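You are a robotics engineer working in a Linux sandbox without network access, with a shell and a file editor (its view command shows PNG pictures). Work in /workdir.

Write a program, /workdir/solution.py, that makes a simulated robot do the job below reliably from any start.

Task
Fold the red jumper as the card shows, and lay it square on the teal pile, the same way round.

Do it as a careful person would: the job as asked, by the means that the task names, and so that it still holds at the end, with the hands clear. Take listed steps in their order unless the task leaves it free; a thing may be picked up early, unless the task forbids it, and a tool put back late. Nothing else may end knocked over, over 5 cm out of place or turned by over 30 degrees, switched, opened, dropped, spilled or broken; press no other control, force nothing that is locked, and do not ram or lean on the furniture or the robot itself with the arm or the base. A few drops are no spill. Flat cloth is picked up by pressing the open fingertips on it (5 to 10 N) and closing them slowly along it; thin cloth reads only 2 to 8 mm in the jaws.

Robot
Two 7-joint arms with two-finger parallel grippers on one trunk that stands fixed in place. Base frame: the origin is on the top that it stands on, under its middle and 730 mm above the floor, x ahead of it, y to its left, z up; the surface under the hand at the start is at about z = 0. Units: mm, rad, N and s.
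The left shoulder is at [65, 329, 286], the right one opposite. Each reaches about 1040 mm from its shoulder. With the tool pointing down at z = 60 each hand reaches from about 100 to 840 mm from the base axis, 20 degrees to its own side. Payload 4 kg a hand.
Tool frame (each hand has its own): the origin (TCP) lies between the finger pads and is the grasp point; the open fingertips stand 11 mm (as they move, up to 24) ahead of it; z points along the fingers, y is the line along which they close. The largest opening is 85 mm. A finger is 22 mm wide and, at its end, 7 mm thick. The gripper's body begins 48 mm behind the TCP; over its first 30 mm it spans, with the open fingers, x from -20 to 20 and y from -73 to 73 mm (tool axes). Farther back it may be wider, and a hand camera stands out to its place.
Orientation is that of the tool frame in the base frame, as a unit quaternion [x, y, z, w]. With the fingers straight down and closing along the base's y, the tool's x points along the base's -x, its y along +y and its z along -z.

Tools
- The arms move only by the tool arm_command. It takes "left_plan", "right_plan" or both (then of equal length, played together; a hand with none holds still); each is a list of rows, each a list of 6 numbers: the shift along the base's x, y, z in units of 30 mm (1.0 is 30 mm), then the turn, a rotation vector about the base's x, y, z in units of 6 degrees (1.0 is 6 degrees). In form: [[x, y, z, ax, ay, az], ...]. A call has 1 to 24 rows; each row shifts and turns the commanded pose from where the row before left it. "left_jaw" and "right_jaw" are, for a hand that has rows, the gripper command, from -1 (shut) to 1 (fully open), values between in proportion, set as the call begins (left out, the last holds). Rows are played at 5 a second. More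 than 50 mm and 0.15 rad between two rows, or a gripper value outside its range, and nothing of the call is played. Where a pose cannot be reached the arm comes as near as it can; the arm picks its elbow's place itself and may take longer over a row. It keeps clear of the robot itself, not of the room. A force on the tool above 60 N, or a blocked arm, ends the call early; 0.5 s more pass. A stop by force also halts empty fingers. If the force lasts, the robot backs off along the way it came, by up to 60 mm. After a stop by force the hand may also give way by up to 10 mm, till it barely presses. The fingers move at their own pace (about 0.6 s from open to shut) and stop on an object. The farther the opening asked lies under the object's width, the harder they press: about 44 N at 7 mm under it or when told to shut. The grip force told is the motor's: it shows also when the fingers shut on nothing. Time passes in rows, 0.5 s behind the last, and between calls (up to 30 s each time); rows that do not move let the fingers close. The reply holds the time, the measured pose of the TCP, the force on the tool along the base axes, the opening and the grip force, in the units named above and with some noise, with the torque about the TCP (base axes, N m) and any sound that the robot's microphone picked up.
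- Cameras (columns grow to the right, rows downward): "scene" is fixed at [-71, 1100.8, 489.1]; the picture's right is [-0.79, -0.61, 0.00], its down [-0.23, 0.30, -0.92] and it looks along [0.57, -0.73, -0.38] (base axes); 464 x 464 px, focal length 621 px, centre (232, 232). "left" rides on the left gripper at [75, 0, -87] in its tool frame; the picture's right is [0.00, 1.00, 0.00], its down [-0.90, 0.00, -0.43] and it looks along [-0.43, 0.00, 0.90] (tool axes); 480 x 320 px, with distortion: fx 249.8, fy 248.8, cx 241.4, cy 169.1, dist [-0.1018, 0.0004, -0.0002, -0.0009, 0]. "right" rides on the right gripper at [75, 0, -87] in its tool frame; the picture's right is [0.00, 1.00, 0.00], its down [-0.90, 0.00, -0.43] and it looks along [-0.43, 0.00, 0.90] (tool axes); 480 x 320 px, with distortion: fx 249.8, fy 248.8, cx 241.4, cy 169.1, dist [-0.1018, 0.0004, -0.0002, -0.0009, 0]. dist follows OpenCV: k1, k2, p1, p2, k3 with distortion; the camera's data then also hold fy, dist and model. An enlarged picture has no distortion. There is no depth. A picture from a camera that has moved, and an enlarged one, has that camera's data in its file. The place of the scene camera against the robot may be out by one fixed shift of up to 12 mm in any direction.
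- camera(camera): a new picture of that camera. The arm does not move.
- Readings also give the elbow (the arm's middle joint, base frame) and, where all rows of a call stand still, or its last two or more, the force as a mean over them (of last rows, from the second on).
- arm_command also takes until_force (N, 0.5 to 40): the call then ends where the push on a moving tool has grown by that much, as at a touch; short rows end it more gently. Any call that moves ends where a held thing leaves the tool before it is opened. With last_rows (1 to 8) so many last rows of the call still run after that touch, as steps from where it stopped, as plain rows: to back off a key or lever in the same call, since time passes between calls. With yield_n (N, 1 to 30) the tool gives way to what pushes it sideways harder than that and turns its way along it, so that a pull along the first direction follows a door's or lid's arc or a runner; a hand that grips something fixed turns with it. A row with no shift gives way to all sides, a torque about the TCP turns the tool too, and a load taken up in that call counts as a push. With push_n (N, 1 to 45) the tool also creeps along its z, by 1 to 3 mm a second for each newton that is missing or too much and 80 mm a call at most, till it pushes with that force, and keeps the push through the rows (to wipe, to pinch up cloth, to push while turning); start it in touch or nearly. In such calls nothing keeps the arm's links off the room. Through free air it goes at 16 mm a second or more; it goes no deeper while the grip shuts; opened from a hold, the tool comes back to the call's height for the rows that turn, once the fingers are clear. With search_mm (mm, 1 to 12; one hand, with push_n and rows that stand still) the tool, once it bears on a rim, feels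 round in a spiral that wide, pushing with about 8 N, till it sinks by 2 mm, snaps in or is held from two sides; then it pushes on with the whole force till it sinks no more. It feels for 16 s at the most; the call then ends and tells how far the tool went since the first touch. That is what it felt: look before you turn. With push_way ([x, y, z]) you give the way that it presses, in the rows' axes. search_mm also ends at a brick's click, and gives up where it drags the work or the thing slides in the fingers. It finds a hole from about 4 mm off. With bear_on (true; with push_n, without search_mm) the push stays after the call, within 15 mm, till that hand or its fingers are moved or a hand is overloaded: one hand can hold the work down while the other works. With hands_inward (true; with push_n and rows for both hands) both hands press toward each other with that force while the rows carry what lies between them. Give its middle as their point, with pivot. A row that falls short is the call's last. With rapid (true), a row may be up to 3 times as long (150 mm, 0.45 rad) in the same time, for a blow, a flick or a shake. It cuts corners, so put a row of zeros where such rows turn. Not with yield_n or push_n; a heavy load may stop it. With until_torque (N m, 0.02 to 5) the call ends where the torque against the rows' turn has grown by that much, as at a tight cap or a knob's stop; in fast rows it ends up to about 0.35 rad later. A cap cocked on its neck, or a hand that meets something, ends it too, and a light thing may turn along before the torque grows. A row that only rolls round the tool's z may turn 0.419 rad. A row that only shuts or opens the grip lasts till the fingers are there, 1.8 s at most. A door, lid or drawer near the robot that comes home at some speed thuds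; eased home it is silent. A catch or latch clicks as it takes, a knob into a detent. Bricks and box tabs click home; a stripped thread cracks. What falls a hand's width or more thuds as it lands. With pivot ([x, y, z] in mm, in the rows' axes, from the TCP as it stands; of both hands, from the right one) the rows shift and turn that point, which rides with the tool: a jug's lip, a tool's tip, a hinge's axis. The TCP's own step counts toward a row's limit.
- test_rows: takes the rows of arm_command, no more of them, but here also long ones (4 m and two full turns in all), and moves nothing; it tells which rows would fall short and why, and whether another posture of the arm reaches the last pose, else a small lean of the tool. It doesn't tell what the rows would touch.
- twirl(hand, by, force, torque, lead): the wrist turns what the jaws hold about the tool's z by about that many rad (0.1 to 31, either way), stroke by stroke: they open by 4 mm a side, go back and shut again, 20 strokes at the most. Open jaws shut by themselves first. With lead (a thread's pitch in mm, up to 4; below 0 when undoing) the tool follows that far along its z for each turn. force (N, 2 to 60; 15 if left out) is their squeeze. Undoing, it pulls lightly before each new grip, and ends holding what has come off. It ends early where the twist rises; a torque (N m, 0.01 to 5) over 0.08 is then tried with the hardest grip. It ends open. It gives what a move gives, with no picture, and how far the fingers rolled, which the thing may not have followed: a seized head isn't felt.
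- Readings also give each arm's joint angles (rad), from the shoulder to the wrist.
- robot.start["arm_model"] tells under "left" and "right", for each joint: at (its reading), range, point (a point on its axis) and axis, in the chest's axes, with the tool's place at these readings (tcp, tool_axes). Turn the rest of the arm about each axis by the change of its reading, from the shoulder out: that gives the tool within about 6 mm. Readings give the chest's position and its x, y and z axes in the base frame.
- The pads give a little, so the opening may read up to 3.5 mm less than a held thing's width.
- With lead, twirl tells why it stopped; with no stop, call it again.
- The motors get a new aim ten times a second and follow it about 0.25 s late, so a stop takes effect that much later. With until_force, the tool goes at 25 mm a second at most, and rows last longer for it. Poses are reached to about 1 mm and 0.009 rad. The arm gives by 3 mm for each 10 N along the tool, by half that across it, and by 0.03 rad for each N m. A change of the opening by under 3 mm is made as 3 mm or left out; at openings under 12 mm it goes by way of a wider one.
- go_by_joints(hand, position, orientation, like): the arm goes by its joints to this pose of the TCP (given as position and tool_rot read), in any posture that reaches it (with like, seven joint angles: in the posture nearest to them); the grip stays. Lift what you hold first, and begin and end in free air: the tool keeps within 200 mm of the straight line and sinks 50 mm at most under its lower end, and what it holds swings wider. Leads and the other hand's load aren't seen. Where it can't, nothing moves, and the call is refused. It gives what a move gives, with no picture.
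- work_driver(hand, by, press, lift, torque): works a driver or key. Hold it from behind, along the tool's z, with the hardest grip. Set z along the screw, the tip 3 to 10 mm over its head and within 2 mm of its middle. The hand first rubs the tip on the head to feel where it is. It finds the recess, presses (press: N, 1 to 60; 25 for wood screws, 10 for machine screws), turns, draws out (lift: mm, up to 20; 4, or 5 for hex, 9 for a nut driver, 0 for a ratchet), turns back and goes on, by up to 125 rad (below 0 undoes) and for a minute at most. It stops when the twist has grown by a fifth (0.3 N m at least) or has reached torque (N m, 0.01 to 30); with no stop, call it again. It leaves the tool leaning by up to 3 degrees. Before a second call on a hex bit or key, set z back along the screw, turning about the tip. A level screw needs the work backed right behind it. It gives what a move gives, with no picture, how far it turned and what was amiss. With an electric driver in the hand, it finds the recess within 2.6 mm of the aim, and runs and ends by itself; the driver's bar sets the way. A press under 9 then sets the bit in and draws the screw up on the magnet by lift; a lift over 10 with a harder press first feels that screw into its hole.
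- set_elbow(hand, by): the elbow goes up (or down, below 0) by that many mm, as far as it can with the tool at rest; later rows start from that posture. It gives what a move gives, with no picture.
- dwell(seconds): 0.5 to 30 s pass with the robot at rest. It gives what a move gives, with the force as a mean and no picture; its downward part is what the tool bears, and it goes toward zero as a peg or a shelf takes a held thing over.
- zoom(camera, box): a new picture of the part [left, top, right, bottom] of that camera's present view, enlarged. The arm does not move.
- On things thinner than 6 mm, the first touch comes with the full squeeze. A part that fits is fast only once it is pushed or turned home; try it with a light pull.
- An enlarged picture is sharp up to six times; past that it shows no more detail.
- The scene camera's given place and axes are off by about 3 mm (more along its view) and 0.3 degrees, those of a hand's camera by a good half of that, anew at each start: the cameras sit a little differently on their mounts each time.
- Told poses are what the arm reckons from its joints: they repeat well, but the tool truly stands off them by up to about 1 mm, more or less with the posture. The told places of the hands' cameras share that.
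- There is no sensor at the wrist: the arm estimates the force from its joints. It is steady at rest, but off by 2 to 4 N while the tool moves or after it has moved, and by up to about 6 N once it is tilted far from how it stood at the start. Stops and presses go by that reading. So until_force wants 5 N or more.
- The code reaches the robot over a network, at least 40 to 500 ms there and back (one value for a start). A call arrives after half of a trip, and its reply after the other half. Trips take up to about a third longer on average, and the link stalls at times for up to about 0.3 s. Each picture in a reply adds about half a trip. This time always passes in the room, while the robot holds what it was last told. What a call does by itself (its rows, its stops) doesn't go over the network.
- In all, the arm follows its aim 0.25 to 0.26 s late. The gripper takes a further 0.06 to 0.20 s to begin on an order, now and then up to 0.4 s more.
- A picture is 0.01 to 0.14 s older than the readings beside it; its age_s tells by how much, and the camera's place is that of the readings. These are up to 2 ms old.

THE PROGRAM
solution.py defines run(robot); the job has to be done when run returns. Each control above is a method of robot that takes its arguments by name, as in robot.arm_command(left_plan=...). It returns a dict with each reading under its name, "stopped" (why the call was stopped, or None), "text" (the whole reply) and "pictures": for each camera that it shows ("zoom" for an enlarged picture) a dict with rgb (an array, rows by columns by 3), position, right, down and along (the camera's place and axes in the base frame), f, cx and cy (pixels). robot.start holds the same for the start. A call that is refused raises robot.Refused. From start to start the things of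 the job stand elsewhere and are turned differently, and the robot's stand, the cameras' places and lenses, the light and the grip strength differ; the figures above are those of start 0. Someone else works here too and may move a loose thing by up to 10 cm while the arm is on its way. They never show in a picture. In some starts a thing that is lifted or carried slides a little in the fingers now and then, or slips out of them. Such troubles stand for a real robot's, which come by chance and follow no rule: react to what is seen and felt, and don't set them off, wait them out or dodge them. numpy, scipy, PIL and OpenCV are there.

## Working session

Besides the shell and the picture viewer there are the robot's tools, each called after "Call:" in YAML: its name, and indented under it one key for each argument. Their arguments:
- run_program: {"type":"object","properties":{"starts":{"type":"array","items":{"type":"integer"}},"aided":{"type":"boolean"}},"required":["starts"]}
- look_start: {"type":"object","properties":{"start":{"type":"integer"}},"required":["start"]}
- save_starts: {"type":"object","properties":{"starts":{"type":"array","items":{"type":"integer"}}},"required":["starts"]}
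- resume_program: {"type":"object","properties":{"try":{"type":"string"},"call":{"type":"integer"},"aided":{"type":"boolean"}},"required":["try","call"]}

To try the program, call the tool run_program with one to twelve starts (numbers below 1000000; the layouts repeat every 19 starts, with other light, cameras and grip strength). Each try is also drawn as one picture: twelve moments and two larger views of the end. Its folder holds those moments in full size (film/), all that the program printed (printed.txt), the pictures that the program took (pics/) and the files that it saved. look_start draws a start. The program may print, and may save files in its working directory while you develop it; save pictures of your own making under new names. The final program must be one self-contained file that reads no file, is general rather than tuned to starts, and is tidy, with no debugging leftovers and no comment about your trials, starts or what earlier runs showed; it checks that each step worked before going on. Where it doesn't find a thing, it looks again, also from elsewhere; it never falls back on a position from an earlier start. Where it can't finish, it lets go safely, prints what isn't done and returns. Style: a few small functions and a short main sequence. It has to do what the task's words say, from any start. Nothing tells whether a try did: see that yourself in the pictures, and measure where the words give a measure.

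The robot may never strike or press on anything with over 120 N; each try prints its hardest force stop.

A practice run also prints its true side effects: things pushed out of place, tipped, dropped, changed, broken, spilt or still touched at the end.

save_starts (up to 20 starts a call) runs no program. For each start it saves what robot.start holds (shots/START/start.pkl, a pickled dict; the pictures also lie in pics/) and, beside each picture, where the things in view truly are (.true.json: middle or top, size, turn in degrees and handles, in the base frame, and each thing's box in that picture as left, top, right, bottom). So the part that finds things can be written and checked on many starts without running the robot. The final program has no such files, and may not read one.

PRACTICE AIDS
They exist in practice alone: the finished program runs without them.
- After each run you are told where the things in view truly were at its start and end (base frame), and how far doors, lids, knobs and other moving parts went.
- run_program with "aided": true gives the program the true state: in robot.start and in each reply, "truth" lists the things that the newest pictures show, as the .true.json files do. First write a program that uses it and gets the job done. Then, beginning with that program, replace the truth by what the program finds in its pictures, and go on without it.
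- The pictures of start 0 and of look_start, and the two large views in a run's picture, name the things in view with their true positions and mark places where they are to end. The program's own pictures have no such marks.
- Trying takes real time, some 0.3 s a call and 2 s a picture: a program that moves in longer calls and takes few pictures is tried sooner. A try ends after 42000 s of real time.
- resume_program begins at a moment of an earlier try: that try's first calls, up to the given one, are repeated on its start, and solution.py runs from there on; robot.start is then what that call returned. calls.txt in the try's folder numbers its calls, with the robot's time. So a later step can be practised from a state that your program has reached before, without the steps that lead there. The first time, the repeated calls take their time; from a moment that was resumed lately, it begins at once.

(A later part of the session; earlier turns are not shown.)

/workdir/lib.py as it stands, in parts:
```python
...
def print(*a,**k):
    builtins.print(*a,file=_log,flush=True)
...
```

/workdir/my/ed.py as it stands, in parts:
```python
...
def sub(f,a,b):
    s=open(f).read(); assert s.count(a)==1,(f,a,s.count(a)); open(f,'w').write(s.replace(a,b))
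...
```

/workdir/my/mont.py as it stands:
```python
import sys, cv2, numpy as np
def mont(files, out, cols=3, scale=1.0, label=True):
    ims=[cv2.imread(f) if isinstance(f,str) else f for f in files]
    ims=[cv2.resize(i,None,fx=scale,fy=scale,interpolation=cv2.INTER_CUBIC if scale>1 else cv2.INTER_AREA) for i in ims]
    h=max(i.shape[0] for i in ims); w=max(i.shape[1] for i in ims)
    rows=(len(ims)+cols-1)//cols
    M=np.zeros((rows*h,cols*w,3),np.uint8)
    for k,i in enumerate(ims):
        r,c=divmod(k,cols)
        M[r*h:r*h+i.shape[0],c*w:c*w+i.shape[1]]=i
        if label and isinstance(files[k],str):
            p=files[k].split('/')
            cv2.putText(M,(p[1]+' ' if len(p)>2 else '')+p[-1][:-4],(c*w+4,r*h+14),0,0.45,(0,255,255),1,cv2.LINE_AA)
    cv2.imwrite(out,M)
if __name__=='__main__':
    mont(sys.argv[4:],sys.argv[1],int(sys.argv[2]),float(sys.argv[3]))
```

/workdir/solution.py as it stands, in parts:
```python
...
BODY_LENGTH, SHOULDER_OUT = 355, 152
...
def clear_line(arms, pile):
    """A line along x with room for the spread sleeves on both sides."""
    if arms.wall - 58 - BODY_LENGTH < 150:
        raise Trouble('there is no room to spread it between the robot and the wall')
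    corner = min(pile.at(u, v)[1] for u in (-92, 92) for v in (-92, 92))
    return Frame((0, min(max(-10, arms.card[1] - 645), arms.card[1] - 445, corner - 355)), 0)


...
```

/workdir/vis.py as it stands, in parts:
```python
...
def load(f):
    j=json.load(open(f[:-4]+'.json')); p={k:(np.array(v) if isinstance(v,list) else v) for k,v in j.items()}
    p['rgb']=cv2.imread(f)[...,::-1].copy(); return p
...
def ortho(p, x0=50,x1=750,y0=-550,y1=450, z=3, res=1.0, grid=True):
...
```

```bash
cd /workdir && cat my/dry.py; cat build.sh; ls src my runs | head -150 | tr '\n' ' '; ls runs/048_start1676 runs/048_start1676/pics; cat src/z_dev.py
```

```text
"""dry run of solution.py against a fake robot with made-up silhouettes: dry.py layout..."""
import sys,os,json,glob; sys.path.insert(0,'/workdir'); sys.path.insert(0,'/workdir/my')
import numpy as np, pickle, cv2
from scipy.spatial.transform import Rotation as Rot
import solution as S
from heaps import truth
LAY={0:(558,605,288,612,-74),1:(610,670,336,649,-54),2:(554,309,273,418,-115),3:(605,410,326,434,-102),4:(411,722,122,725,-71),5:(557,318,288,343,-71),6:(614,325,331,268,-66),7:(459,474,186,491,-83),8:(613,417,334,461,-109),9:(610,702,330,678,-81),10:(508,684,228,646,-123),11:(607,362,336,388,-93),12:(555,346,272,388,-111),13:(606,684,328,644,-90),14:(561,670,278,641,-123),15:(606,446,320,398,-109),16:(604,428,323,444,-90),17:(610,620,329,684,-115),18:(563,459,285,397,-97)}
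class Fake:
    class Refused(Exception): pass
    def __init__(s,k):
        s.start=pickle.load(open(f'/workdir/shots/{k}/start.pkl','rb')); s.st=dict(s.start); s.n=0; s.sw={h:0 for h in S.HANDS}; s.said=-9; s.L=LAY[k%19]
    def out(s): s.st['stopped']=None; return dict(s.st)
    def fix(s,h):
        p=np.array(s.st[h+'_position']); R=Rot.from_quat(s.st[h+'_tool_rot']); w=p-R.apply([0,0,310]); a=S.Arms(s); a.state=s.st
        j=S.joint_angles(h,w,R,s.sw[h]); s.st[h+'_joint angles']=j.round(2).tolist(); s.st[h+'_elbow']=S.elbow_at(h,w,s.sw[h]).round().tolist(); d=np.linalg.norm(w-S.shoulder(h))
        o=S.OTHER[h]; ow=np.array(s.st[o+'_position'])-Rot.from_quat(s.st[o+'_tool_rot']).apply([0,0,310])
        def line(h,w): e=np.array(s.st[h+'_elbow']); return np.vstack([np.linspace(e,w,8),np.linspace(w,np.array(s.st[h+'_position'])*0.7+0.3*w,6)])
        gap=S.length(line(h,w)[:,None]-line(o,ow)[None]).min()
        cam=p+R.apply([75,0,-87]); cx,cy=s.L[:2]; near=[q.round() for q in (cam,*np.linspace(p,w,6)[1:]) if (q[2]<300 and abs(q[1]-cy)<255 and q[0]>cx-76+0.5*q[2]-50) or q[0]>cx+135-(22 if q is cam else 55)]
        e=np.array(s.st[h+'_elbow']); arm=np.vstack([np.linspace(S.shoulder(h),e,8),np.linspace(e,w,10)]); shelf=np.hypot(np.maximum(cx+135-250-arm[:,0],0),np.maximum(608-arm[:,2],0))
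        if shelf[7]<72 or shelf.min()<52: near.append(f'shelf {shelf[7]:.0f} {shelf.min():.0f}')
        if e[1]<cy-1052: near.append(f'side {e}')
        if os.environ.get('TRACE') and int(os.environ['TRACE'])>s.n>20 and s.n%2==0 and h==os.environ.get('H','right'): print(s.n,h,p.round(),w.round(),e,round(s.sw[h]),np.array2string(j,precision=2),round(shelf.min()))
        if (d>733 or d<250 or j[5]>2 or gap<135 or near) and s.n>s.said+5: s.said=s.n; print('   KIN',h,p.round(),w.round(),round(d),np.array2string(j,precision=2),'gap',round(gap),near)
    def go_by_joints(s,hand,position,orientation,like):
        s.st[hand+'_position']=position; s.st[hand+'_tool_rot']=orientation; a=S.Arms(s); a.state=s.st; p=a.pose(hand)
        s.sw[hand]=min(range(-30,70,3),key=lambda w:abs(S.joint_angles(hand,S.wrist_at(p),S.rotation(p),w)-like)[:4].sum()); s.fix(hand); return s.out()
    def set_elbow(s,hand,by):
        a=S.Arms(s); a.state=s.st; w=S.wrist_at(a.pose(hand)); z=s.st[hand+'_elbow'][2]+by; k=1 if s.sw[hand]>=0 else -1
        s.sw[hand]=k*min(range(10,90),key=lambda q:abs(S.elbow_at(hand,w,k*q)[2]-z)); s.fix(hand); return s.out()
    def arm_command(s,**a):
        n=len(a.get('left_plan',a.get('right_plan'))); assert 1<=n<=24
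        for h in S.HANDS:
            if h+'_jaw' in a: s.st[h+'_width']=max((a[h+'_jaw']+1)*42.5,7)
        for i in range(n):
            s.n+=1
            for h in S.HANDS:
                if h+'_plan' in a:
                    r=np.array(a[h+'_plan'][i]); assert np.linalg.norm(r[:3])*30<=50 and np.radians(np.linalg.norm(r[3:])*6)<=0.15,r
                    p0,R0=np.array(s.st[h+'_position']),Rot.from_quat(s.st[h+'_tool_rot']); R1=Rot.from_rotvec(r[3:]*6,degrees=True)*R0
                    s.sw[h]=float(S.drifting(h,np.array([p0-R0.apply([0,0,310]),p0+r[:3]*30-R1.apply([0,0,310])]),Rot.concatenate([R0,R1]),s.sw[h])[-1,0])
                    s.st[h+'_position']=(s.st[h+'_position']+r[:3]*30).tolist(); s.st[h+'_tool_rot']=(Rot.from_rotvec(r[3:]*6,degrees=True)*Rot.from_quat(s.st[h+'_tool_rot'])).as_quat().tolist(); s.fix(h)
        return s.out()
    def dwell(s,seconds): return s.out()
    def camera(s,camera): return s.start
def shape(polys,o):
    m=np.zeros(S.GRID.shape[:2],np.uint8)
    for p in polys: cv2.fillPoly(m,[((np.array(p)+o-S.GRID[0,0])/2)[:,::-1].round().astype(np.int32)],1)
    return S.GRID[m>0]
def patch(k):
    L=LAY[k%19]; t=truth(k%19); c=np.array(t['centre'][:2]); oc=np.array(t['own_corners'])[:,:2]; H=S.Frame(c,S.bearing(oc[0]-oc[1])-90)
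    S.find_card=lambda p,n=None:np.array([L[0]-88.,L[1]]); S.find_pile=lambda p:S.Frame(L[2:4],L[4]+90)
    S.find_tip=lambda pts,way:H.at(34,71) if way>0 else H.at(32,-100)
    def half(k,st):
        b={0:[(0,0),(0,40),(42,148),(150,148),(355,129),(355,0)],1:[(0,0),(0,40),(20,87),(355,87),(355,0)]}[min(st,1)]
        s={0:[[(42,148),(150,148),(180,330),(140,340)]],1:[[(60,80),(170,80),(150,280),(110,280)]],2:[]}[st]
        return [[(u,k*v) for u,v in p] for p in [b]+s]
    seq=[[[(-55,129),(-55,-129),(150,-148),(150,148)],[(100,-330),(140,-330),(140,330),(100,330)]]]+[half(1,a)+half(-1,b) for a,b in ((0,0),(1,0),(1,1),(2,1),(2,2))]+[[[(0,40),(10,88),(185,88),(185,-88),(10,-88),(0,-40)]]]
    if os.environ.get('WAVE'):
        seq[0]=[[(u+30,v) for u,v in p] for p in seq[0]]; seq.insert(1,[[(min(u,325),v) for u,v in p] for p in seq[1]]); seq.insert(1,[[(min(u+55,380),v) for u,v in p] for p in seq[1]])
    def look(arms,y):
        real_look(arms,y); return shape(seq.pop(0),[min(arms.wall-425,260)+int(os.environ.get('DX',0)),y])
    S.look=look; S.report=lambda *a:None; S.misfit=lambda *a:0; S.pile_shift=lambda *a:0; S.find_collar=lambda *a:4; _b=[(-4,0),(-20,8),(10,0)]; S.find_band=lambda *a:_b.pop(0)
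    _u=[-70,0,65]*2; S.find_bulge=lambda p,pile,k:(_u.pop(0),105*k,84*k)
    lp=S.largest_patch
real_look=S.look; lp=S.largest_patch
if __name__=='__main__':
    if os.environ.get('Q'): S.log=lambda *a:None
    for k in map(int,sys.argv[1:]):
        print('=====',k); patch(k); f=Fake(k); S.run(f); print('rows',f.n)
#!/bin/sh
# build.sh final | dev [extra]
cd /workdir; cat src/a_motion.py src/b_vision.py > core.py
if [ "$1" = final ]; then cat src/a_motion.py src/b_vision.py src/c_hands.py src/d_steps.py | grep -v '# dev$' > solution.py
else cat src/a_motion.py src/b_vision.py src/c_hands.py src/d_steps.py src/z_dev.py $2 > solution.py; fi
my: band.py bulge.py collar.py collar2.py collar3.py collar4.py draws.py drift.py dry.py e37.py e39.py e39b.py ed.py ends.py ends.txt ends2.py final.py frames.py gath.py heaps.py judge.py last.py lifted.py looks.py m.png m1.png m2.png mont.py necks.py packets.py pilestages.py precomb.py pts.py scenes.py scenes0.png scenes1.png sleeves.py spreads.py stage.py stages.py sw0.py t1.py t2.py t_perc.py tab.py tab2.py tab3.py tab4.py table.py tealend.py tops.py trouble.py  runs: 003_start0 004_start0 005_start0 006_start0 006_start11 006_start16 006_start5 007_start111 007_start16 007_start35 007_start54 007_start73 007_start92 008_start112 008_start131 008_start150 008_start17 008_start36 008_start55 008_start74 008_start93 009_start112 009_start131 009_start150 009_start169 009_start17 009_start188 009_start207 009_start226 009_start36 009_start55 009_start74 009_start93 010_start226 011_start74 012_start112 012_start131 012_start150 012_start169 012_start17 012_start188 012_start207 012_start226 012_start36 012_start55 012_start74 012_start93 013_start112 013_start131 013_start150 013_start169 013_start17 013_start188 013_start207 013_start226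 013_start36 013_start55 013_start74 013_start93 014_start112 014_start131 014_start150 014_start169 014_start17 014_start188 014_start207 014_start226 014_start36 014_start55 014_start74 014_start93 015_start112 015_start131 015_start150 015_start169 015_start17 015_start188 015_start207 015_start226 015_start36 015_start55 015_start74 015_start93 016_start112 016_start131 016_start150 016_start169 016_start17 016_start188 016_start207 016_start226 016_start36 016_start55 016_start74 016_start93 runs/048_start1676:
calls.txt
film
film.png
pics
printed.txt
solution.py

runs/048_start1676/pics:
000_left.json
000_left.png
000_right.json
000_right.png
000_scene.json
000_scene.png
001_scene.json
001_scene.png


# ================================================================ dev
import os, time, builtins, traceback
START=int(os.getcwd().split('start')[-1].split('_')[0]) if 'start' in os.getcwd() else int(os.environ.get('START',17))
_log=open('log.txt','a') if 'start' in os.getcwd() else None
_t0=time.time()
np.set_printoptions(suppress=True,precision=1,linewidth=200,legacy='1.25')
def say(*a): builtins.print(*a,file=_log,flush=True)
def log(arms,tag,q=False):
    r=arms.state; arms.tag=tag; ps={h:arms.pose(h) for h in HANDS}
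    for h in HANDS: ps[h][:3]-=arms.sunk[h]
    say(f"[{tag}] t={r['time_s']} real={time.time()-_t0:.0f}",*[f"{h[0]}:{ps[h].round().astype(int).tolist()} F{np.round(r[h+'_wrist_force']).astype(int).tolist()} w{r[h+'_width']} sw{arms.swing(h)}" for h in HANDS])
    if q:
        for h in HANDS: say('     ',h,r[h+'_joint angles'],r[h+'_elbow'])
class Spy:
    def __init__(s,robot): s.r=robot; s.start=robot.start; s.Refused=robot.Refused; s.known={}; s.n=0
    def __getattr__(s,name):
        def call(**kw):
            try: r=getattr(s.r,name)(**kw)
            except s.Refused as e: say('   REFUSED',name,e); raise
            for t in r.get('truth',[]): s.known[t['name']+(' top' if t['centre'][2]>30 and 'teal' in t['name'] else '')]=t
            bad=[f'{k}: {v}' for k,v in r.items() if 'out of reach' in k]
            if r.get('stopped') or (bad and name!='set_elbow'): say('   TROUBLE',name,r.get('stopped'),bad,[(r[h+'_position'],r[h+'_joint angles'],r[h+'_elbow']) for h in HANDS])
            return r
        return call
def show_truth(arms):
    t=arms.robot.known.get('red jumper')
    if t: say('    truth',*[f"{k}={np.array(t[k]).astype(int).tolist()}" for k in ('centre','own_corners','neck','top_z') if k in t],t.get('lies_open'))
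def snap(arms,*cams):
    for c in cams: arms.picture(c)
def widths(q):
    out=[]
    for u in (30,55,100,160,220,280,340):
        try: out.append(f'{u}:{edge(q,1,1,u-8,u+8):.0f}/{edge(q,1,-1,u-8,u+8):.0f}')
        except Trouble: pass
    return ' '.join(out)+f' ends {q[:,0].min():.0f} {q[:,0].max():.0f}'
def report(arms,pile,picture,last=False):
    q=pile.local(largest_patch(sample(picture,redness(picture),GRID,76)>RED,15)); log(arms,'end')
    t=arms.robot.known.get('red jumper'); more=''
    if t: more=f"neck {pile.local(np.array(t['neck'][:2]))} z{t['neck'][2]} top {t['top_z']} cz {t['centre'][2]}"
    say('RESULT u',*[f'{edge(q,0,k,-70,70):.0f}' for k in (-1,1)],'v',*[f'{edge(q,1,k,-70,70):.0f}' for k in (-1,1)],'box',q.min(0),q.max(0),more,'pile',*pile.origin.round(),round(pile.angle))
    if t: say('    corners',pile.local(np.array(t['corners'])[:,:2]).round().tolist())
    if last:
        for n,t in arms.robot.known.items():
            if 'jumper' in n: say('    FINAL',n,{k:v for k,v in t.items() if k not in ('box',)})
        say('misfit',misfit(picture,pile))
        arms.move({'left':pose(pile.at(-10,170),100,pile.angle+90,-50*pile.v)},jaw=85); arms.picture('left'); arms.picture('scene')
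_run=run
def run(robot):
    try: _run(robot)
    except Exception: say(traceback.format_exc())
```

```bash
cd /workdir && cat my/ed.py && python3 - <<'E'
import sys; sys.path.insert(0,'my'); from ed import *
sub(D,"    if arms.wall - 58 - BODY_LENGTH < 150:","    if arms.wall - 58 - BODY_LENGTH < 110:")
E
./build.sh dev && time WAVE=1 START=4 python3 my/dry.py 4 2>&1 | cut -c1-220 | head -300; ./build.sh final; cp old/solution050.py solution.py
```

```text
A,B,C,D,Z='src/a_motion.py','src/b_vision.py','src/c_hands.py','src/d_steps.py','src/z_dev.py'
def sub(f,a,b):
    s=open(f).read(); assert s.count(a)==1,(f,a,s.count(a)); open(f,'w').write(s.replace(a,b))
def between(f,a,b,new):
    s=open(f).read(); assert s.count(a)==1 and s.count(b)==1,(s.count(a),s.count(b)); open(f,'w').write(s[:s.index(a)]+new+s[s.index(b):])
===== 4
   KIN right [454.   6. 234.] [415.   6. 542.] 552 [0.78 0.49 0.03 1.46 0.08 1.1  2.36] gap 346 ['shelf 95 2']
    elbow right -3 -> -15 [285.   6. 513.] cost 1 gap 328
    elbow right 0 -> -12 [206.   6. 514.] cost 1 gap 389
[heap] t=0.0 real=1 l:[309, 423, 180, 90, 1, 0] F[0, 0, 0] w40.0 sw1 r:[309, 203, 180, -73, 1, 0] F[0, 0, 0] w40.0 sw-25
    tips [264.5 372.4] [387.8 254. ]
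    newly tight left [303. 423. 514.] [285. 388. 393.]
    elbow left 1 -> 81 [285. 388. 393.] cost 27 gap 175
   KIN left [273. 376.  48.] [294. 330. 354.] 243 [-0.88  1.17 -1.59  2.53  1.24  1.41 -0.31] gap 137 []
[down] t=0.0 real=2 l:[271, 380, 10, -74, -2, 40] F[0, 0, 0] w30.000000000000004 sw60 r:[395, 261, 1, -21, -7, 2] F[0, 0, 0] w30.000000000000004 sw-3
    elbow left 60 -> 81 [281. 163. 264.] cost 124 gap 83
   KIN left [272. 364.  27.] [280. 163. 263.] 277 [-0.18  1.51 -1.4   2.42  1.18  1.95 -1.01] gap 67 []
[shut] t=0.0 real=2 l:[271, 380, 8, -74, -2, 40] F[0, 0, 0] w7 sw81 r:[395, 261, 2, -21, -7, 2] F[0, 0, 0] w7 sw-3
    elbow right -3 -> -12 [436. 248. 333.] cost 110 gap 84
    elbow right -7 -> -15 [292. 137. 488.] cost 1 gap 260
[lift] t=0.0 real=2 l:[226, 400, 200, 13, 0, 0] F[0, 0, 0] w7 sw81 r:[226, 33, 200, 40, 0, 0] F[0, 0, 0] w7 sw-6
      left [-1.58, 0.92, -2.32, 2.33, 0.62, 1.55, -1.23] [57.0, 665.0, 542.0]
      right [1.38, 0.31, 0.31, 1.78, -0.11, 1.06, -0.34] [85.0, -203.0, 687.0]
   KIN right [ 173. -104.  298.] [ 228. -104.  603.] 424 [ 1.2  -0.04  0.25  1.94 -0.14  1.34  0.31] gap 516 ['side [  54. -344.  707.]']
[slack] t=0.0 real=2 l:[130, 420, 325, 90, -17, 0] F[0, 0, 0] w7 sw48 r:[130, -196, 325, 90, -17, 0] F[0, 0, 0] w7 sw10
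      left [0.94, -0.56, 0.72, 2.0, 0.27, 1.86, -1.88] [-73.0, 510.0, 643.0]
      right [1.18, -0.25, 0.37, 1.96, -0.13, 1.61, 0.75] [20.0, -426.0, 694.0]
[up 0.0 0.0] t=0.0 real=3 l:[130, 447, 325, 90, -17, 0] F[0, 0, 0] w7 sw53 r:[130, -223, 325, 90, -17, 0] F[0, 0, 0] w7 sw14
   KIN right [ 137. -238.  348.] [ 228. -238.  644.] 406 [ 1.15 -0.33  0.42  2.   -0.07  1.66  0.81] gap 685 ['side [   4. -454.  684.]']
[up 0.0 0.0] t=0.0 real=3 l:[130, 447, 325, 90, -17, 0] F[0, 0, 0] w7 sw53 r:[130, -238, 325, 90, -17, 0] F[0, 0, 0] w7 sw16
[up 0.0 0.0] t=0.0 real=3 l:[130, 447, 325, 90, -17, 0] F[0, 0, 0] w7 sw53 r:[130, -253, 325, 90, -17, 0] F[0, 0, 0] w7 sw19
[up 0.0 0.0] t=0.0 real=3 l:[130, 447, 325, 90, -17, 0] F[0, 0, 0] w7 sw53 r:[130, -268, 325, 90, -18, 0] F[0, 0, 0] w7 sw21
   KIN right [ 137. -241.  338.] [ 228. -241.  634.] 397 [ 1.26 -0.35  0.49  2.04 -0.05  1.63  1.11] gap 661 ['side [  16. -468.  681.]']
    elbow right 16 -> -12 [ 308. -242.  457.] cost 21 gap 663
    elbow right -17 -> -33 [ 318. -243.  424.] cost 21 gap 617
    elbow left 52 -> 63 [296. 423. 394.] cost 22 gap 603
   KIN left [341. 424.  38.] [289. 429. 343.] 256 [-1.27  1.11 -1.46  2.49  1.53  1.07 -2.45] gap 613 [array([352., 496., 127.])]
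[drawn] t=0.0 real=4 l:[347, 424, 12, 70, 9, 47] F[0, 0, 0] w7 sw52 r:[347, -245, 12, 110, 5, -5] F[0, 0, 0] w7 sw-33
      left [-0.12, 1.22, -0.97, 2.39, 1.42, 1.68, 2.94] [453.0, 379.0, 429.0]
      right [1.06, 0.72, 0.92, 2.39, -1.2, 0.49, 2.75] [195.0, -86.0, 601.0]
   KIN left [333. 408. 124.] [295. 198. 348.] 276 [-0.3   0.91 -1.26  2.43  1.18  1.65 -3.13] gap 403 ['shelf 64 64']
   KIN left [303. 412. 145.] [274. 255. 410.] 258 [-0.67  0.77 -1.58  2.48  1.07  1.51 -3.  ] gap 392 ['shelf 22 22']
[look] t=0.0 real=5 l:[186, 207, 380, 90, 0, 6] F[0, 0, 0] w40.0 sw0 r:[186, -53, 380, -72, 0, -6] F[0, 0, 0] w40.0 sw0
    hem [119.3 190. ] [119.3 -36. ] 300.7
[down] t=0.0 real=6 l:[102, 190, 6, 70, 15, 20] F[0, 0, 0] w34.0 sw3 r:[102, -36, 0, 90, 1, 7] F[0, 0, 0] w34.0 sw8
[shut] t=0.0 real=6 l:[119, 190, 5, 70, 15, 20] F[0, 0, 0] w7 sw3 r:[119, -36, 1, 90, 1, 7] F[0, 0, 0] w7 sw7
   KIN right [205. -39. 135.] [205. -39. 445.] 362 [ 0.4   0.44 -0.93  2.15  0.51  0.78 -0.09] gap 231 ['shelf 71 71']
    elbow left 0 -> -12 [237. 193. 465.] cost 47 gap 232
    elbow right 23 -> -18 [237. -39. 465.] cost 47 gap 232
    elbow left -21 -> -30 [324. 193. 438.] cost 1 gap 214
    elbow right -24 -> -33 [336. -39. 442.] cost 1 gap 214
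   KIN left [443. 193.  47.] [327. 190. 335.] 306 [ 1.14  0.79  0.95  2.33 -1.81  0.45 -0.3 ] gap 101 []
    elbow left -36 -> -27 [327. 190. 335.] cost 9 gap 142
[flipped] t=0.0 real=7 l:[456, 193, 8, 90, 27, 5] F[0, 0, 0] w7 sw-33 r:[456, -39, 8, 90, 6, 0] F[0, 0, 0] w7 sw-33
    elbow left -33 -> -24 [303. 166. 304.] cost 31 gap 141
    elbow right -33 -> -24 [420. -39. 340.] cost 31 gap 141
    elbow right -24 -> -18 [416. -39. 331.] cost 104 gap 114
    elbow right 0 -> -12 [226. -53. 504.] cost 1 gap 260
[look] t=0.0 real=8 l:[186, 207, 380, 90, 0, 6] F[0, 0, 0] w40.0 sw1 r:[186, -53, 380, -72, 0, -6] F[0, 0, 0] w40.0 sw0
    spread fault -32.0 220:152/-154 280:270/-272 340:336/-335 ends 176 500
    elbow right -1 -> -12 [189. -47. 460.] cost 1 gap 243
    elbow left -1 -> -12 [173. 121. 381.] cost 1 gap 175
[down] t=0.0 real=9 l:[207, 164, 1, 90, 4, 9] F[0, 0, 0] w34.0 sw-11 r:[207, -12, 2, -90, 6, 9] F[0, 0, 0] w34.0 sw-11
[shut] t=0.0 real=9 l:[224, 164, 2, 90, 5, 8] F[0, 0, 0] w7 sw-11 r:[224, -12, 2, -90, 6, 8] F[0, 0, 0] w7 sw-16
[laid] t=0.0 real=10 l:[160, 164, 8, 92, 7, 14] F[0, 0, 0] w7 sw-14 r:[160, -12, 8, -89, 19, 11] F[0, 0, 0] w7 sw-30
[look] t=0.0 real=11 l:[186, 207, 380, 90, 0, 6] F[0, 0, 0] w40.0 sw3 r:[186, -53, 380, -72, 0, -6] F[0, 0, 0] w40.0 sw0
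    smooth fault 20.0 160:139/-141 220:262/-262 280:336/-337 340:141/-142 ends 120 446
   KIN left [332. 179. 128.] [323. 194. 438.] 333 [-0.26  0.4  -0.94  2.24  0.5   0.66 -2.61] gap 218 ['shelf 78 45']
    elbow right -4 -> -18 [310. -40. 437.] cost 3 gap 234
    elbow left 21 -> -21 [323. 194. 438.] cost 3 gap 234
    elbow right -18 -> -30 [387. -48. 412.] cost 1 gap 169
    elbow left -23 -> -36 [386. 202. 412.] cost 1 gap 169
   KIN left [382. 169.  31.] [322. 196. 334.] 298 [ 1.14  0.79  0.96  2.36 -1.58  0.62 -0.51] gap 111 []
    elbow left -36 -> -27 [322. 196. 334.] cost 9 gap 149
    elbow left -52 -> -21 [297. 154. 283.] cost 56 gap 143
    elbow right -30 -> -21 [412. -47. 332.] cost 56 gap 143
   KIN left [471. 167.  44.] [304. 168. 306.] 294 [0.92 0.71 0.46 2.37 3.05 0.36 0.99] gap 186 ['shelf 70 70']
    elbow left -11 -> -36 [322. 191. 332.] cost 14 gap 138
[unrolled] t=0.0 real=12 l:[477, 167, 60, 91, 15, -6] F[0, 0, 0] w22.000000000000004 sw-40 r:[477, -13, 60, -90, 6, 6] F[0, 0, 0] w22.000000000000004 sw-23
    elbow right 0 -> -12 [226. -53. 504.] cost 1 gap 260
[look] t=0.0 real=12 l:[186, 207, 380, 90, 0, 6] F[0, 0, 0] w40.0 sw-5 r:[186, -53, 380, -72, 0, -6] F[0, 0, 0] w40.0 sw0
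    smooth fault -8.0 160:139/-141 220:262/-262 280:336/-337 340:142/-144 ends 120 476
    frame [121.7  76.6] 1.2798754818999317e-14 30:120/-121 55:178/-177 100:266/-265 160:336/-335 220:142/-143 280:136/-137 340:132/-131 ends -2 354
    elbow right 1 -> -12 [261. -36. 504.] cost 1 gap 268
   KIN left [188. 220. 115.] [241. 208. 420.] 256 [ 0.75  0.19  0.18  2.49 -0.16  0.64 -0.42] gap 129 []
    elbow left -4 -> -18 [245. 181. 380.] cost 60 gap 109
[down] t=0.0 real=14 l:[184, 221, 4, -2, -13, 8] F[0, 0, 0] w36.0 sw-17 r:[460, 201, 3, 0, 8, -8] F[0, 0, 0] w36.0 sw-24
   KIN left [189. 200.  26.] [252. 166. 327.] 256 [ 1.06  0.62  0.48  2.49 -0.77  0.44  0.16] gap 80 []
[shut] t=0.0 real=14 l:[184, 203, 3, -2, -12, 6] F[0, 0, 0] w7 sw-16 r:[460, 183, 2, 0, 8, -8] F[0, 0, 0] w7 sw-23
    elbow right -14 -> -24 [416. 103. 374.] cost 77 gap 135
    elbow left -18 -> -12 [245. 155. 350.] cost 6 gap 136
    elbow right -16 -> -42 [416.  42. 360.] cost 6 gap 136
   KIN right [457. 131.  66.] [416.  42. 360.] 520 [ 1.32  0.98  0.92  1.59 -1.23  0.89  0.06] gap 134 []
    elbow right -37 -> -30 [416. -17. 311.] cost 0 gap 146
[laid] t=0.0 real=14 l:[184, 139, 16, 0, 6, 25] F[0, 0, 0] w7 sw-25 r:[460, 123, 11, -2, 8, 25] F[0, 0, 0] w7 sw-30
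    elbow right 0 -> -12 [226. -83. 504.] cost 1 gap 323
[look] t=0.0 real=16 l:[186, 207, 380, 90, 0, 6] F[0, 0, 0] w40.0 sw-5 r:[186, -53, 380, -72, 0, -6] F[0, 0, 0] w40.0 sw0
    fold_side left fault -4.0 30:88/-121 55:88/-177 100:244/-265 160:210/-336 220:88/-143 280:88/-137 340:88/-131 ends -2 354
    elbow left -3 -> -15 [336. 207. 504.] cost 1 gap 351
   KIN left [457. -49. 125.] [416. -81. 431.] 563 [ 1.28  0.86  0.8   1.42 -0.47  1.06 -0.45] gap 131 []
    elbow left -34 -> -27 [416. -81. 381.] cost 1 gap 154
    elbow right 3 -> -12 [ 184. -102.  383.] cost 1 gap 154
[down] t=0.0 real=17 l:[460, -47, 2, 0, 8, 6] F[0, 0, 0] w36.0 sw-27 r:[184, -67, 0, 0, 0, 6] F[0, 0, 0] w36.0 sw-2
    elbow right -2 -> -27 [ 184. -102.  333.] cost 9 gap 134
[shut] t=0.0 real=17 l:[460, -29, 2, 0, 8, 6] F[0, 0, 0] w7 sw-26 r:[184, -49, 0, 0, 0, 6] F[0, 0, 0] w7 sw-28
    elbow left -21 -> -33 [416.  -4. 369.] cost 35 gap 138
    elbow left -23 -> -36 [416.  88. 365.] cost 1 gap 168
   KIN right [183. -33.  65.] [175. -23. 374.] 339 [ 1.94  0.74  1.07  2.22 -0.94  0.77 -0.22] gap 134 []
[laid] t=0.0 real=18 l:[460, 30, 11, 6, 29, -22] F[0, 0, 0] w7 sw-47 r:[184, 15, 16, 1, 9, -25] F[0, 0, 0] w7 sw-55
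    elbow left -47 -> -30 [304. 148. 282.] cost 65 gap 108
    elbow left -19 -> -12 [330. 188. 367.] cost 74 gap 107
[look] t=0.0 real=19 l:[186, 207, 380, 90, 0, 6] F[0, 0, 0] w40.0 sw-8 r:[186, -53, 380, -72, 0, -6] F[0, 0, 0] w40.0 sw0
    fold_side right fault -5.0 30:88/-87 55:88/-87 100:244/-245 160:210/-209 220:88/-87 280:88/-87 340:88/-87 ends -2 354
   KIN right [ 220. -175.  181.] [ 220. -170.  491.] 305 [ 1.05 -0.01  0.26  2.33  0.02  0.82 -1.66] gap 496 ['side [  59. -332.  707.]']
    elbow left -12 -> 12 [316. 375. 451.] cost 2 gap 581
    elbow left 16 -> 75 [311. 375. 392.] cost 25 gap 587
[down] t=0.0 real=20 l:[253, 349, 14, -12, -7, 35] F[0, 0, 0] w36.0 sw56 r:[226, -198, 155, -45, 0, 0] F[0, 0, 0] w40.0 sw1
[shut] t=0.0 real=20 l:[251, 332, 5, -12, -8, 31] F[0, 0, 0] w7 sw58 r:[226, -198, 155, -45, 0, 0] F[0, 0, 0] w40.0 sw1
   KIN left [247. 272. 133.] [253. 271. 443.] 256 [-0.82  0.84 -1.88  2.49  0.86  1.17 -1.7 ] gap 469 ['shelf 46 46']
   KIN left [247. 113. 221.] [247. 113. 531.] 377 [-0.36  0.48 -1.67  2.1   0.53  1.15 -2.11] gap 311 ['shelf 53 52']
    elbow left 37 -> 12 [247. 113. 531.] cost 110 gap 314
   KIN left [345.  66. 137.] [361.  51. 446.] 440 [ 0.18  0.58 -0.84  1.89  0.5   0.98 -2.19] gap 283 ['shelf 8 0']
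    elbow left 26 -> -36 [361.  51. 446.] cost 4 gap 261
[laid] t=0.0 real=20 l:[385, 40, 15, 71, -9, 6] F[0, 0, 0] w7 sw-44 r:[226, -198, 155, -45, 0, 0] F[0, 0, 0] w40.0 sw1
   KIN right [ 226. -198.  179.] [ 226. -198.  489.] 294 [ 1.04 -0.04  0.36  2.37  0.02  0.8  -1.48] gap 209 ['side [  52. -343.  707.]']
   KIN right [ 226. -198.  189.] [ 226. -198.  499.] 301 [ 1.04 -0.06  0.35  2.35  0.03  0.85 -1.82] gap 328 ['side [  47. -352.  706.]']
[look] t=0.0 real=21 l:[186, 207, 380, 90, 0, 6] F[0, 0, 0] w40.0 sw-5 r:[186, -53, 380, -72, 0, -6] F[0, 0, 0] w40.0 sw0
    lay_sleeve left fault -38.0 30:88/-87 55:88/-87 100:88/-245 160:88/-209 220:88/-87 280:88/-87 340:88/-87 ends -2 354
    elbow right 0 -> -12 [ 256. -214.  462.] cost 1 gap 603
    elbow right -22 -> -33 [ 287. -228.  382.] cost 1 gap 486
[down] t=0.0 real=22 l:[226, 407, 155, 45, 0, 0] F[0, 0, 0] w40.0 sw12 r:[253, -197, 1, 9, -6, 4] F[0, 0, 0] w36.0 sw-35
[shut] t=0.0 real=22 l:[226, 407, 155, 45, 0, 0] F[0, 0, 0] w40.0 sw12 r:[250, -180, 1, 9, -6, 5] F[0, 0, 0] w7 sw-34
[laid] t=0.0 real=22 l:[226, 407, 155, 45, 0, 0] F[0, 0, 0] w40.0 sw12 r:[386, 114, 15, -72, -16, -6] F[0, 0, 0] w7 sw-69
    elbow right 0 -> -12 [226. -53. 504.] cost 1 gap 418
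[look] t=0.0 real=23 l:[186, 207, 380, 90, 0, 6] F[0, 0, 0] w40.0 sw0 r:[186, -53, 380, -72, 0, -6] F[0, 0, 0] w40.0 sw0
    lay_sleeve right fault -38.0 30:88/-87 55:88/-87 100:88/-87 160:88/-87 220:88/-87 280:88/-87 340:88/-87 ends -2 354
    elbow left 1 -> -12 [226. 207. 454.] cost 30 gap 260
    elbow right -2 -> -18 [226. -53. 454.] cost 30 gap 260
    elbow right -22 -> -30 [381. -47. 448.] cost 1 gap 252
   KIN left [466. 143. 133.] [425. 197. 436.] 416 [ 0.99  0.6   0.94  1.97 -0.91  0.83 -1.13] gap 165 ['shelf 106 49']
    elbow left -36 -> -27 [320. 185. 328.] cost 10 gap 140
[down] t=0.0 real=24 l:[469, 139, 12, 93, 30, -4] F[0, 0, 0] w36.0 sw-33 r:[469, 15, 4, -91, 10, 10] F[0, 0, 0] w36.0 sw-29
    elbow left -33 -> -24 [301. 164. 300.] cost 45 gap 144
    elbow right -29 -> -21 [414. -42. 328.] cost 45 gap 144
    elbow right -21 -> -27 [414. -43. 329.] cost 20 gap 140
[shut] t=0.0 real=25 l:[451, 139, 4, 93, 27, -5] F[0, 0, 0] w7 sw-21 r:[451, 15, 2, -91, 6, 10] F[0, 0, 0] w7 sw-27
   KIN left [169. 135.  68.] [ 88.  88. 364.] 256 [ 1.93  0.49  0.62  2.49  0.05  0.34 -3.03] gap 135 []
[laid] t=0.0 real=25 l:[170, 139, 23, 93, 15, 10] F[0, 0, 0] w7 sw-17 r:[170, 15, 23, -89, 27, 17] F[0, 0, 0] w7 sw-43
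[look] t=0.0 real=26 l:[186, 207, 380, 90, 0, 6] F[0, 0, 0] w40.0 sw2 r:[186, -53, 380, -72, 0, -6] F[0, 0, 0] w40.0 sw0
    fold_hem fault -39.0 30:88/-89 55:88/-89 100:88/-89 160:88/-89 ends -2 184
    newly tight left [186. 172. 502.] [ 35. 624. 607.]
    packet [180.  76.] 1.2798754818999317e-14 186.7
[down] t=0.0 real=27 l:[148, 141, -2, 90, 7, 10] F[0, 0, 0] w64.0 sw9 r:[166, -84, 170, 90, 0, 0] F[0, 0, 0] w40.0 sw0
[shut] t=0.0 real=27 l:[180, 141, 1, 90, 7, 9] F[0, 0, 0] w7 sw8 r:[166, -84, 170, 90, 0, 0] F[0, 0, 0] w40.0 sw0
   KIN left [182. 140.  37.] [203. 127. 346.] 256 [ 0.55  0.55 -0.55  2.49  0.8   0.34  2.9 ] gap 214 ['shelf 47 47']
[down] t=0.0 real=28 l:[180, 141, 17, 89, -8, -1] F[0, 0, 0] w7 sw20 r:[148, 11, -2, 90, 8, 1] F[0, 0, 0] w64.0 sw-4
[shut] t=0.0 real=28 l:[180, 141, 17, 89, -8, -1] F[0, 0, 0] w7 sw20 r:[180, 11, 2, 91, 13, 11] F[0, 0, 0] w7 sw-12
   KIN left [188. 142.  57.] [229. 155. 364.] 256 [ 0.22  0.54 -0.78  2.49  0.69  0.38  3.14] gap 167 ['shelf 26 26']
[lifted] t=0.0 real=29 l:[260, 142, 237, 91, 6, -12] F[0, 0, 0] w7 sw29 r:[260, 10, 237, 90, 6, 10] F[0, 0, 0] w7 sw-15
   KIN left [138. 670. 278.] [120. 732. 582.] 503 [-2.15  1.18 -2.1   1.66  0.86  2.01 -1.67] gap 254 []
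   KIN left [ 55. 775. 267.] [ 34. 836. 570.] 581 [-2.19  1.26 -2.04  1.34  1.11  2.15 -1.31] gap 274 []
[over] t=0.0 real=31 l:[7, 753, 218, 109, 4, -11] F[0, 0, 0] w7 sw90 r:[50, 628, 207, 111, -40, 58] F[0, 0, 0] w7 sw-7
      left [-2.31, 1.31, -2.06, 1.43, 1.12, 2.15, -1.26] [-216.0, 630.0, 394.0]
      right [1.35, 1.36, 0.12, 0.38, -1.38, 0.86, 1.25] [149.0, 72.0, 373.0]
   KIN left [ 47. 772. 190.] [114. 862. 479.] 569 [-2.06  1.32 -1.83  1.39  1.22  2.21 -1.36] gap 271 []
   KIN left [127. 799. 116.] [314. 925. 329.] 648 [-1.58  1.46 -1.47  0.99  1.43  2.37 -1.3 ] gap 277 []
[placed] t=0.0 real=33 l:[128, 795, 70, 109, -39, -26] F[0, 0, 0] w7 sw82 r:[158, 666, 75, 79, -16, 65] F[0, 0, 0] w7 sw-7
   KIN left [151. 808.  91.] [245. 906. 370.] 611 [-1.76  1.46 -1.66  1.19  1.37  2.13 -1.39] gap 280 []
   KIN left [190. 822. 146.] [197. 902. 446.] 609 [-1.84  1.41 -1.83  1.2   1.29  2.03 -1.39] gap 292 []
   KIN left [157. 797. 213.] [160. 843. 520.] 572 [-1.96  1.31 -1.95  1.37  1.23  2.06 -1.34] gap 354 []
   KIN left [116. 766. 257.] [117. 773. 567.] 527 [-2.1   1.25 -2.09  1.56  1.19  2.07 -1.25] gap 454 []
   KIN left [166. 707. 244.] [126. 679. 551.] 443 [-2.07  1.35 -2.29  1.88  1.17  2.02 -0.95] gap 403 []
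   KIN left [174. 745. 138.] [126. 755. 444.] 458 [-2.02  1.63 -2.2   1.82  1.4   2.05 -0.18] gap 462 []
   KIN left [202. 755. 151.] [131. 765. 453.] 472 [-1.99  1.63 -2.23  1.77  1.4   2.01 -0.17] gap 468 []
    band -20 8 moved 0 collar 4
   KIN left [139. 704. 235.] [107. 680. 542.] 436 [-2.13  1.36 -2.28  1.9   1.16  2.03 -0.92] gap 408 []
   KIN left [124. 731.  87.] [110. 742. 396.] 429 [-2.11  1.69 -2.11  1.92  1.45  2.08 -0.3 ] gap 458 []
[press 61.0] t=0.0 real=36 l:[125, 730, 49, 27, 3, -2] F[0, 0, 0] w85.0 sw90 r:[226, 293, 155, 45, -1, 0] F[0, 0, 0] w28.0 sw-45
   KIN left [124. 731.  71.] [107. 742. 381.] 425 [-2.12  1.73 -2.09  1.94  1.49  2.06 -0.29] gap 459 []
[press 59.5] t=0.0 real=36 l:[125, 730, 48, 27, 3, -2] F[0, 0, 0] w85.0 sw90 r:[226, 293, 155, 45, -1, 0] F[0, 0, 0] w28.0 sw-45
[press 58.0] t=0.0 real=36 l:[125, 730, 46, 27, 3, -2] F[0, 0, 0] w85.0 sw90 r:[226, 293, 155, 45, -1, 0] F[0, 0, 0] w28.0 sw-45
   KIN left [124. 731.  68.] [107. 742. 378.] 424 [-2.12  1.74 -2.09  1.94  1.49  2.06 -0.28] gap 459 []
[press 56.5] t=0.0 real=36 l:[125, 730, 44, 27, 3, -2] F[0, 0, 0] w85.0 sw90 r:[226, 293, 155, 45, -1, 0] F[0, 0, 0] w28.0 sw-45
[drew] t=0.0 real=36 l:[152, 734, 44, 19, 8, -2] F[0, 0, 0] w85.0 sw90 r:[226, 293, 155, 45, -1, 0] F[0, 0, 0] w28.0 sw-45
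   KIN left [150. 728. 169.] [121. 731. 478.] 449 [-2.06  1.53 -2.21  1.86  1.3   2.07 -0.36] gap 445 []
    band 10 0 moved 0 collar 4
   KIN left [104. 712. 237.] [ 66. 685. 544.] 438 [-2.22  1.38 -2.31  1.89  1.16  2.04 -0.81] gap 427 []
   KIN left [ 57. 753. 128.] [ 87. 764. 437.] 460 [-2.15  1.59 -2.11  1.82  1.44  2.2  -0.03] gap 491 []
[pat] t=0.0 real=36 l:[54, 752, 59, 19, -6, -2] F[0, 0, 0] w48.0 sw90 r:[226, 293, 155, 45, -1, 0] F[0, 0, 0] w28.0 sw-45
   KIN left [ 67. 723. 151.] [ 98. 734. 460.] 441 [-2.15  1.53 -2.14  1.88  1.32  2.2  -0.15] gap 459 []
   KIN left [ 86. 663.  82.] [ 98. 673. 392.] 361 [-2.19  1.66 -2.08  2.15  1.31  2.08 -0.35] gap 399 []
[pat] t=0.0 real=37 l:[86, 662, 58, 19, -2, -2] F[0, 0, 0] w48.0 sw90 r:[226, 293, 155, 45, -1, 0] F[0, 0, 0] w28.0 sw-45
    bulge 1 -70 105 84 sw 90
    bulge 1 0 105 84 sw 90
    bulge -1 65 -105 -84 sw 90
    bulge -1 -70 -105 -84 sw 90
rows 976
real	0m40.542s
user	0m40.403s
sys	0m0.274s
```

```bash
cd /workdir && cat my/looks.py my/tops.py my/stages.py; ls src; cat src/x_air.py
```

```text
"""looks.py cols prefix "starts" idx... : top views of look pairs, centred on the look line. env BOX=(x0,x1,dy0,dy1) RES"""
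import sys,glob,re; sys.path.insert(0,'/workdir'); sys.path.insert(0,'/workdir/my')
from tops import *
from stage import runs,pairs
if __name__=='__main__':
    ims=[]; box=eval(os.environ.get('BOX','(150,720,-400,400)')); res=float(os.environ.get('RES',1.7)); only=sys.argv[3].split()
    for run in runs(sys.argv[2]):
        s=run.split('start')[-1]
        if only and s not in only: continue
        ps=pairs(run)
        for i in sys.argv[4:]:
            i=int(i)
            if i>=len(ps) or -i>len(ps): continue
            l,r=ps[i]; y=(l['position'][1]+r['position'][1])/2
            im=both(l,r,box[0],box[1],round(y)+box[2],round(y)+box[3],res=res,z=float(os.environ.get('Z',6))); im=(255*(im/255.)**0.7).astype(np.uint8)
            cv2.putText(im,f'{s} #{i}',(30,14),0,0.5,(255,0,0),1); ims.append(im)
    mont(ims,'/workdir/my/m.png',int(sys.argv[1]))
import sys,glob; sys.path.insert(0,'/workdir'); sys.path.insert(0,'/workdir/my')
from vis import *; from mont import mont
def pairs(run):
    fs=sorted(glob.glob(run+'/pics/*_left.png')); out=[]
    for f in fs[1:]:
        n=int(os.path.basename(f)[:3]); g=f'{run}/pics/{n+1:03d}_right.png'
        if os.path.exists(g):
            l,r=load(f),load(g)
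            if l['position'][2]>330: out.append((l,r))
    return out
def both(l,r,x0=100,x1=720,y0=-400,y1=400,res=1.6,z=4):
    a=ortho(l,x0,x1,y0,y1,z,res); b=ortho(r,x0,x1,y0,y1,z,res); c=int((y1-(l['position'][1]+r['position'][1])/2)/res)
    a[:,c:]=b[:,c:]; return a
if __name__=='__main__':
    ims=[]
    for run in sys.argv[2:]:
        for l,r in pairs(run):
            im=both(l,r,res=2.0); cv2.putText(im,run.split('/')[-1],(30,14),0,0.5,(0,255,255),1); ims.append(im)
    mont(ims,'/workdir/my/m.png',int(sys.argv[1]))
"""stages.py prefix..: look-down pictures after the placement, in the pile frame the program measured"""
import sys,glob; sys.path.insert(0,'/workdir'); sys.path.insert(0,'/workdir/my')
from vis import *; import core as S
for pre in sys.argv[1:]:
  for run in sorted(glob.glob(f'/workdir/runs/{pre}*')):
    fs=sorted(glob.glob(run+'/pics/*_left.png'))[-11:]; pile=None; out=[]
    for f in fs:
        p=load(f)
        if not (380<p['position'][2]<440): continue
        try: q=S.find_pile(p)
        except Exception: q=None
        red=S.sample(p,S.redness(p),S.GRID,76)>S.RED
        if q is not None and (pile is None or not out) and red[(abs(q.local(S.GRID))<60).all(-1)].mean()<0.2: pile=q; continue
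        if pile is None or S.length(np.array(p['position'][:2])-pile.origin)>60: continue
        try:
            q=pile.local(S.largest_patch(red,15)); e=[round(S.edge(q,a,k,-70,70)) for a in (0,1) for k in (-1,1)]
            out.append(f"[{e[0]} {S.find_band(p,pile)[0]:.0f} {e[1]} m{S.pile_shift(p,pile):.0f}]")
        except Exception: pass
    if out: s=int(run.split('start')[-1].split('_')[0]); print(run.split('/')[-1],f'L{s%19}',round(pile.angle),*out,'v',e[2:])
a_motion.py
b_vision.py
c_hands.py
d_steps.py
v.py
x_air.py
x_draw.py
x_elbow.py
x_end.py
x_peek.py
x_tuck.py
z_dev.py
def _shape(polys,o):
    m=np.zeros(GRID.shape[:2],np.uint8)
    for p in polys: cv2.fillPoly(m,[((np.array(p)+o-GRID[0,0])/2)[:,::-1].round().astype(np.int32)],1)
    return GRID[m>0]
def _half(k,st):
    b={0:[(0,0),(0,40),(42,148),(150,148),(355,129),(355,0)],1:[(0,0),(0,40),(20,87),(355,87),(355,0)]}[min(st,1)]
    s={0:[[(42,148),(150,148),(180,330),(140,340)]],1:[[(60,80),(170,80),(150,280),(110,280)]],2:[]}[st]
    return [[(u,k*v) for u,v in p] for p in [b]+s]
_seq=[[[(-55,129),(-55,-129),(150,-148),(150,148)],[(100,-330),(140,-330),(140,330),(100,330)]]]+[_half(1,a)+_half(-1,b) for a,b in ((0,0),(1,0),(1,1),(2,1),(2,2))]+[[[(0,40),(10,88),(185,88),(185,-88),(10,-88),(0,-40)]]]
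_look=look
def look(arms,y):
    arms.picture=lambda c:arms.robot.start['pictures'][c]
    _look(arms,y); del arms.picture
    return _shape(_seq.pop(0) if len(_seq)>1 else _seq[0],[min(260,arms.wall-425),y])
_pinch=pinch
def pinch(arms,grips,width,inward=(0,0),press=0.5):
    arms.width=lambda h:3; _pinch(arms,grips,width,inward,press); del arms.width; log(arms,'pinched',True)
def check_held(*a): pass
_let_go=let_go
def let_go(arms,*a): log(arms,'laid',True); _let_go(arms,*a); log(arms,'gone',True)
_cuffs=locate_cuffs
def locate_cuffs(arms):
    g=_cuffs(arms); c=(g['left']+g['right'])[:2]/2-[40,0]; y=clear_line(arms,arms.pile).origin[1]
    arms.move({'left':pose((arms.wall-360,c[1]+250),200,45),'right':pose(c,150,0)},jaw=85)
    arms.move({'right':pose(c,8,0)}); arms.hold(['right'],0); log(arms,'heap held')
    x=min(c[0],arms.wall-260)
    arms.move({'right':[pose((x,c[1]-100),130,0),pose((x,max(y-520,arms.card[1]-1030)),130,0)]}); arms.hold(['right'],85)
    arms.move({'right':pose((arms.wall-350,y-450),260,0)}); arms.robot.dwell(seconds=2); arms.picture('scene')
    arms.move({h:pose(g[h][:2],180,outward(h,g[h][:2])) for h in HANDS})
    return g
_pile=locate_pile
def locate_pile(arms): arms.pile=_pile(arms); return arms.pile
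def snap(*a): pass
def report(arms,*a): log(arms,'end')
def show_truth(a): pass
_b=[(-20,8),(10,0)]
def find_band(*a): return _b.pop(0)
def misfit(*a): return 0
```

```bash
cd /workdir && python3 - <<'E'
import pickle,numpy as np,sys
sys.path.insert(0,'my')
s=pickle.load(open('shots/4/start.pkl','rb'))
m=s['arm_model']
for h in ('left','right'):
    print(h,{k:(v if k!='joints' else None) for k,v in m[h].items()} if isinstance(m[h],dict) else None)
    for j in m[h].get('joints',[]): print('  ',j)
from vis import *
from mont import mont
ims=[]
for k in (4,):
    p=load(f'shots/{k}/pics/000_left.png'); im=ortho(p,-20,560,-100,850,0,1.0); ims.append((255*(im/255.)**0.6).astype(np.uint8))
mont(ims,'my/m1.png',1)
E
BOX="(30,620,-400,400)" RES=1.3 python3 my/looks.py 2 050 "1755 1774" 0 1 2; ls runs/050_start1755/film
```

```text
left {'at': [0.92974, -0.40753, 0.4215, 1.98025, 0.16127, 1.53816, 2.59618], 'range': [[-3.05433, 3.05433], [-2.19911, 2.19911], [-3.05433, 3.05433], [0.03491, 2.53073], [-3.05433, 3.05433], [-2.04204, 2.04204], [-3.05433, 3.05433]], 'point': [[60.0, 330.0, -128.3], [64.3, 333.2, 0.0], [19.5, 403.9, 193.2], [-33.6, 465.3, 387.4], [141.4, 352.0, 381.4], [231.8, 297.0, 377.8], [231.4, 296.7, 210.4]], 'axis': [[0.0, 0.0, -1.0], [0.8014, 0.5981, 0.0], [-0.2371, 0.3177, 0.9181], [0.5066, 0.8468, -0.1622], [0.8548, -0.5178, -0.0337], [0.5181, 0.8553, -0.0017], [-0.0018, -0.0009, -1.0]], 'slides': [False, False, False, False, False, False, False], 'tcp': [231.2, 296.5, 68.3], 'tool_axes': [[-1.0, -0.0008, 0.0018], [-0.0008, 1.0, -0.0009], [-0.0018, -0.0009, -1.0]]}
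right {'at': [1.29416, 0.78173, 1.19625, 1.35368, -0.71942, 1.47149, 2.99917], 'range': [[-3.05433, 3.05433], [-2.19911, 2.19911], [-3.05433, 3.05433], [0.03491, 2.53073], [-3.05433, 3.05433], [-2.04204, 2.04204], [-3.05433, 3.05433]], 'point': [[60.0, -330.0, -128.3], [65.2, -331.5, 0.0], [111.8, -190.6, 149.3], [151.1, -43.4, 294.5], [355.4, -9.1, 269.7], [459.7, 6.1, 259.3], [459.7, 6.3, 91.8]], 'axis': [[0.0, 0.0, 1.0], [-0.962, 0.2731, 0.0], [-0.1924, -0.6777, -0.7097], [-0.1715, 0.7353, -0.6557], [-0.985, -0.1417, 0.0987], [-0.1424, 0.9898, 0.0002], [-0.0004, -0.0002, 1.0]], 'slides': [False, False, False, False, False, False, False], 'tcp': [459.8, 6.3, -50.2], 'tool_axes': [[-1.0, -0.0005, -0.0004], [-0.0005, 1.0, 0.0002], [0.0004, 0.0002, -1.0]]}
00_0s.png
01_31s.png
02_69s.png
03_91s.png
04_123s.png
05_156s.png
06_221s.png
07_280s.png
08_346s.png
09_431s.png
10_570s.png
11_644s.png
```

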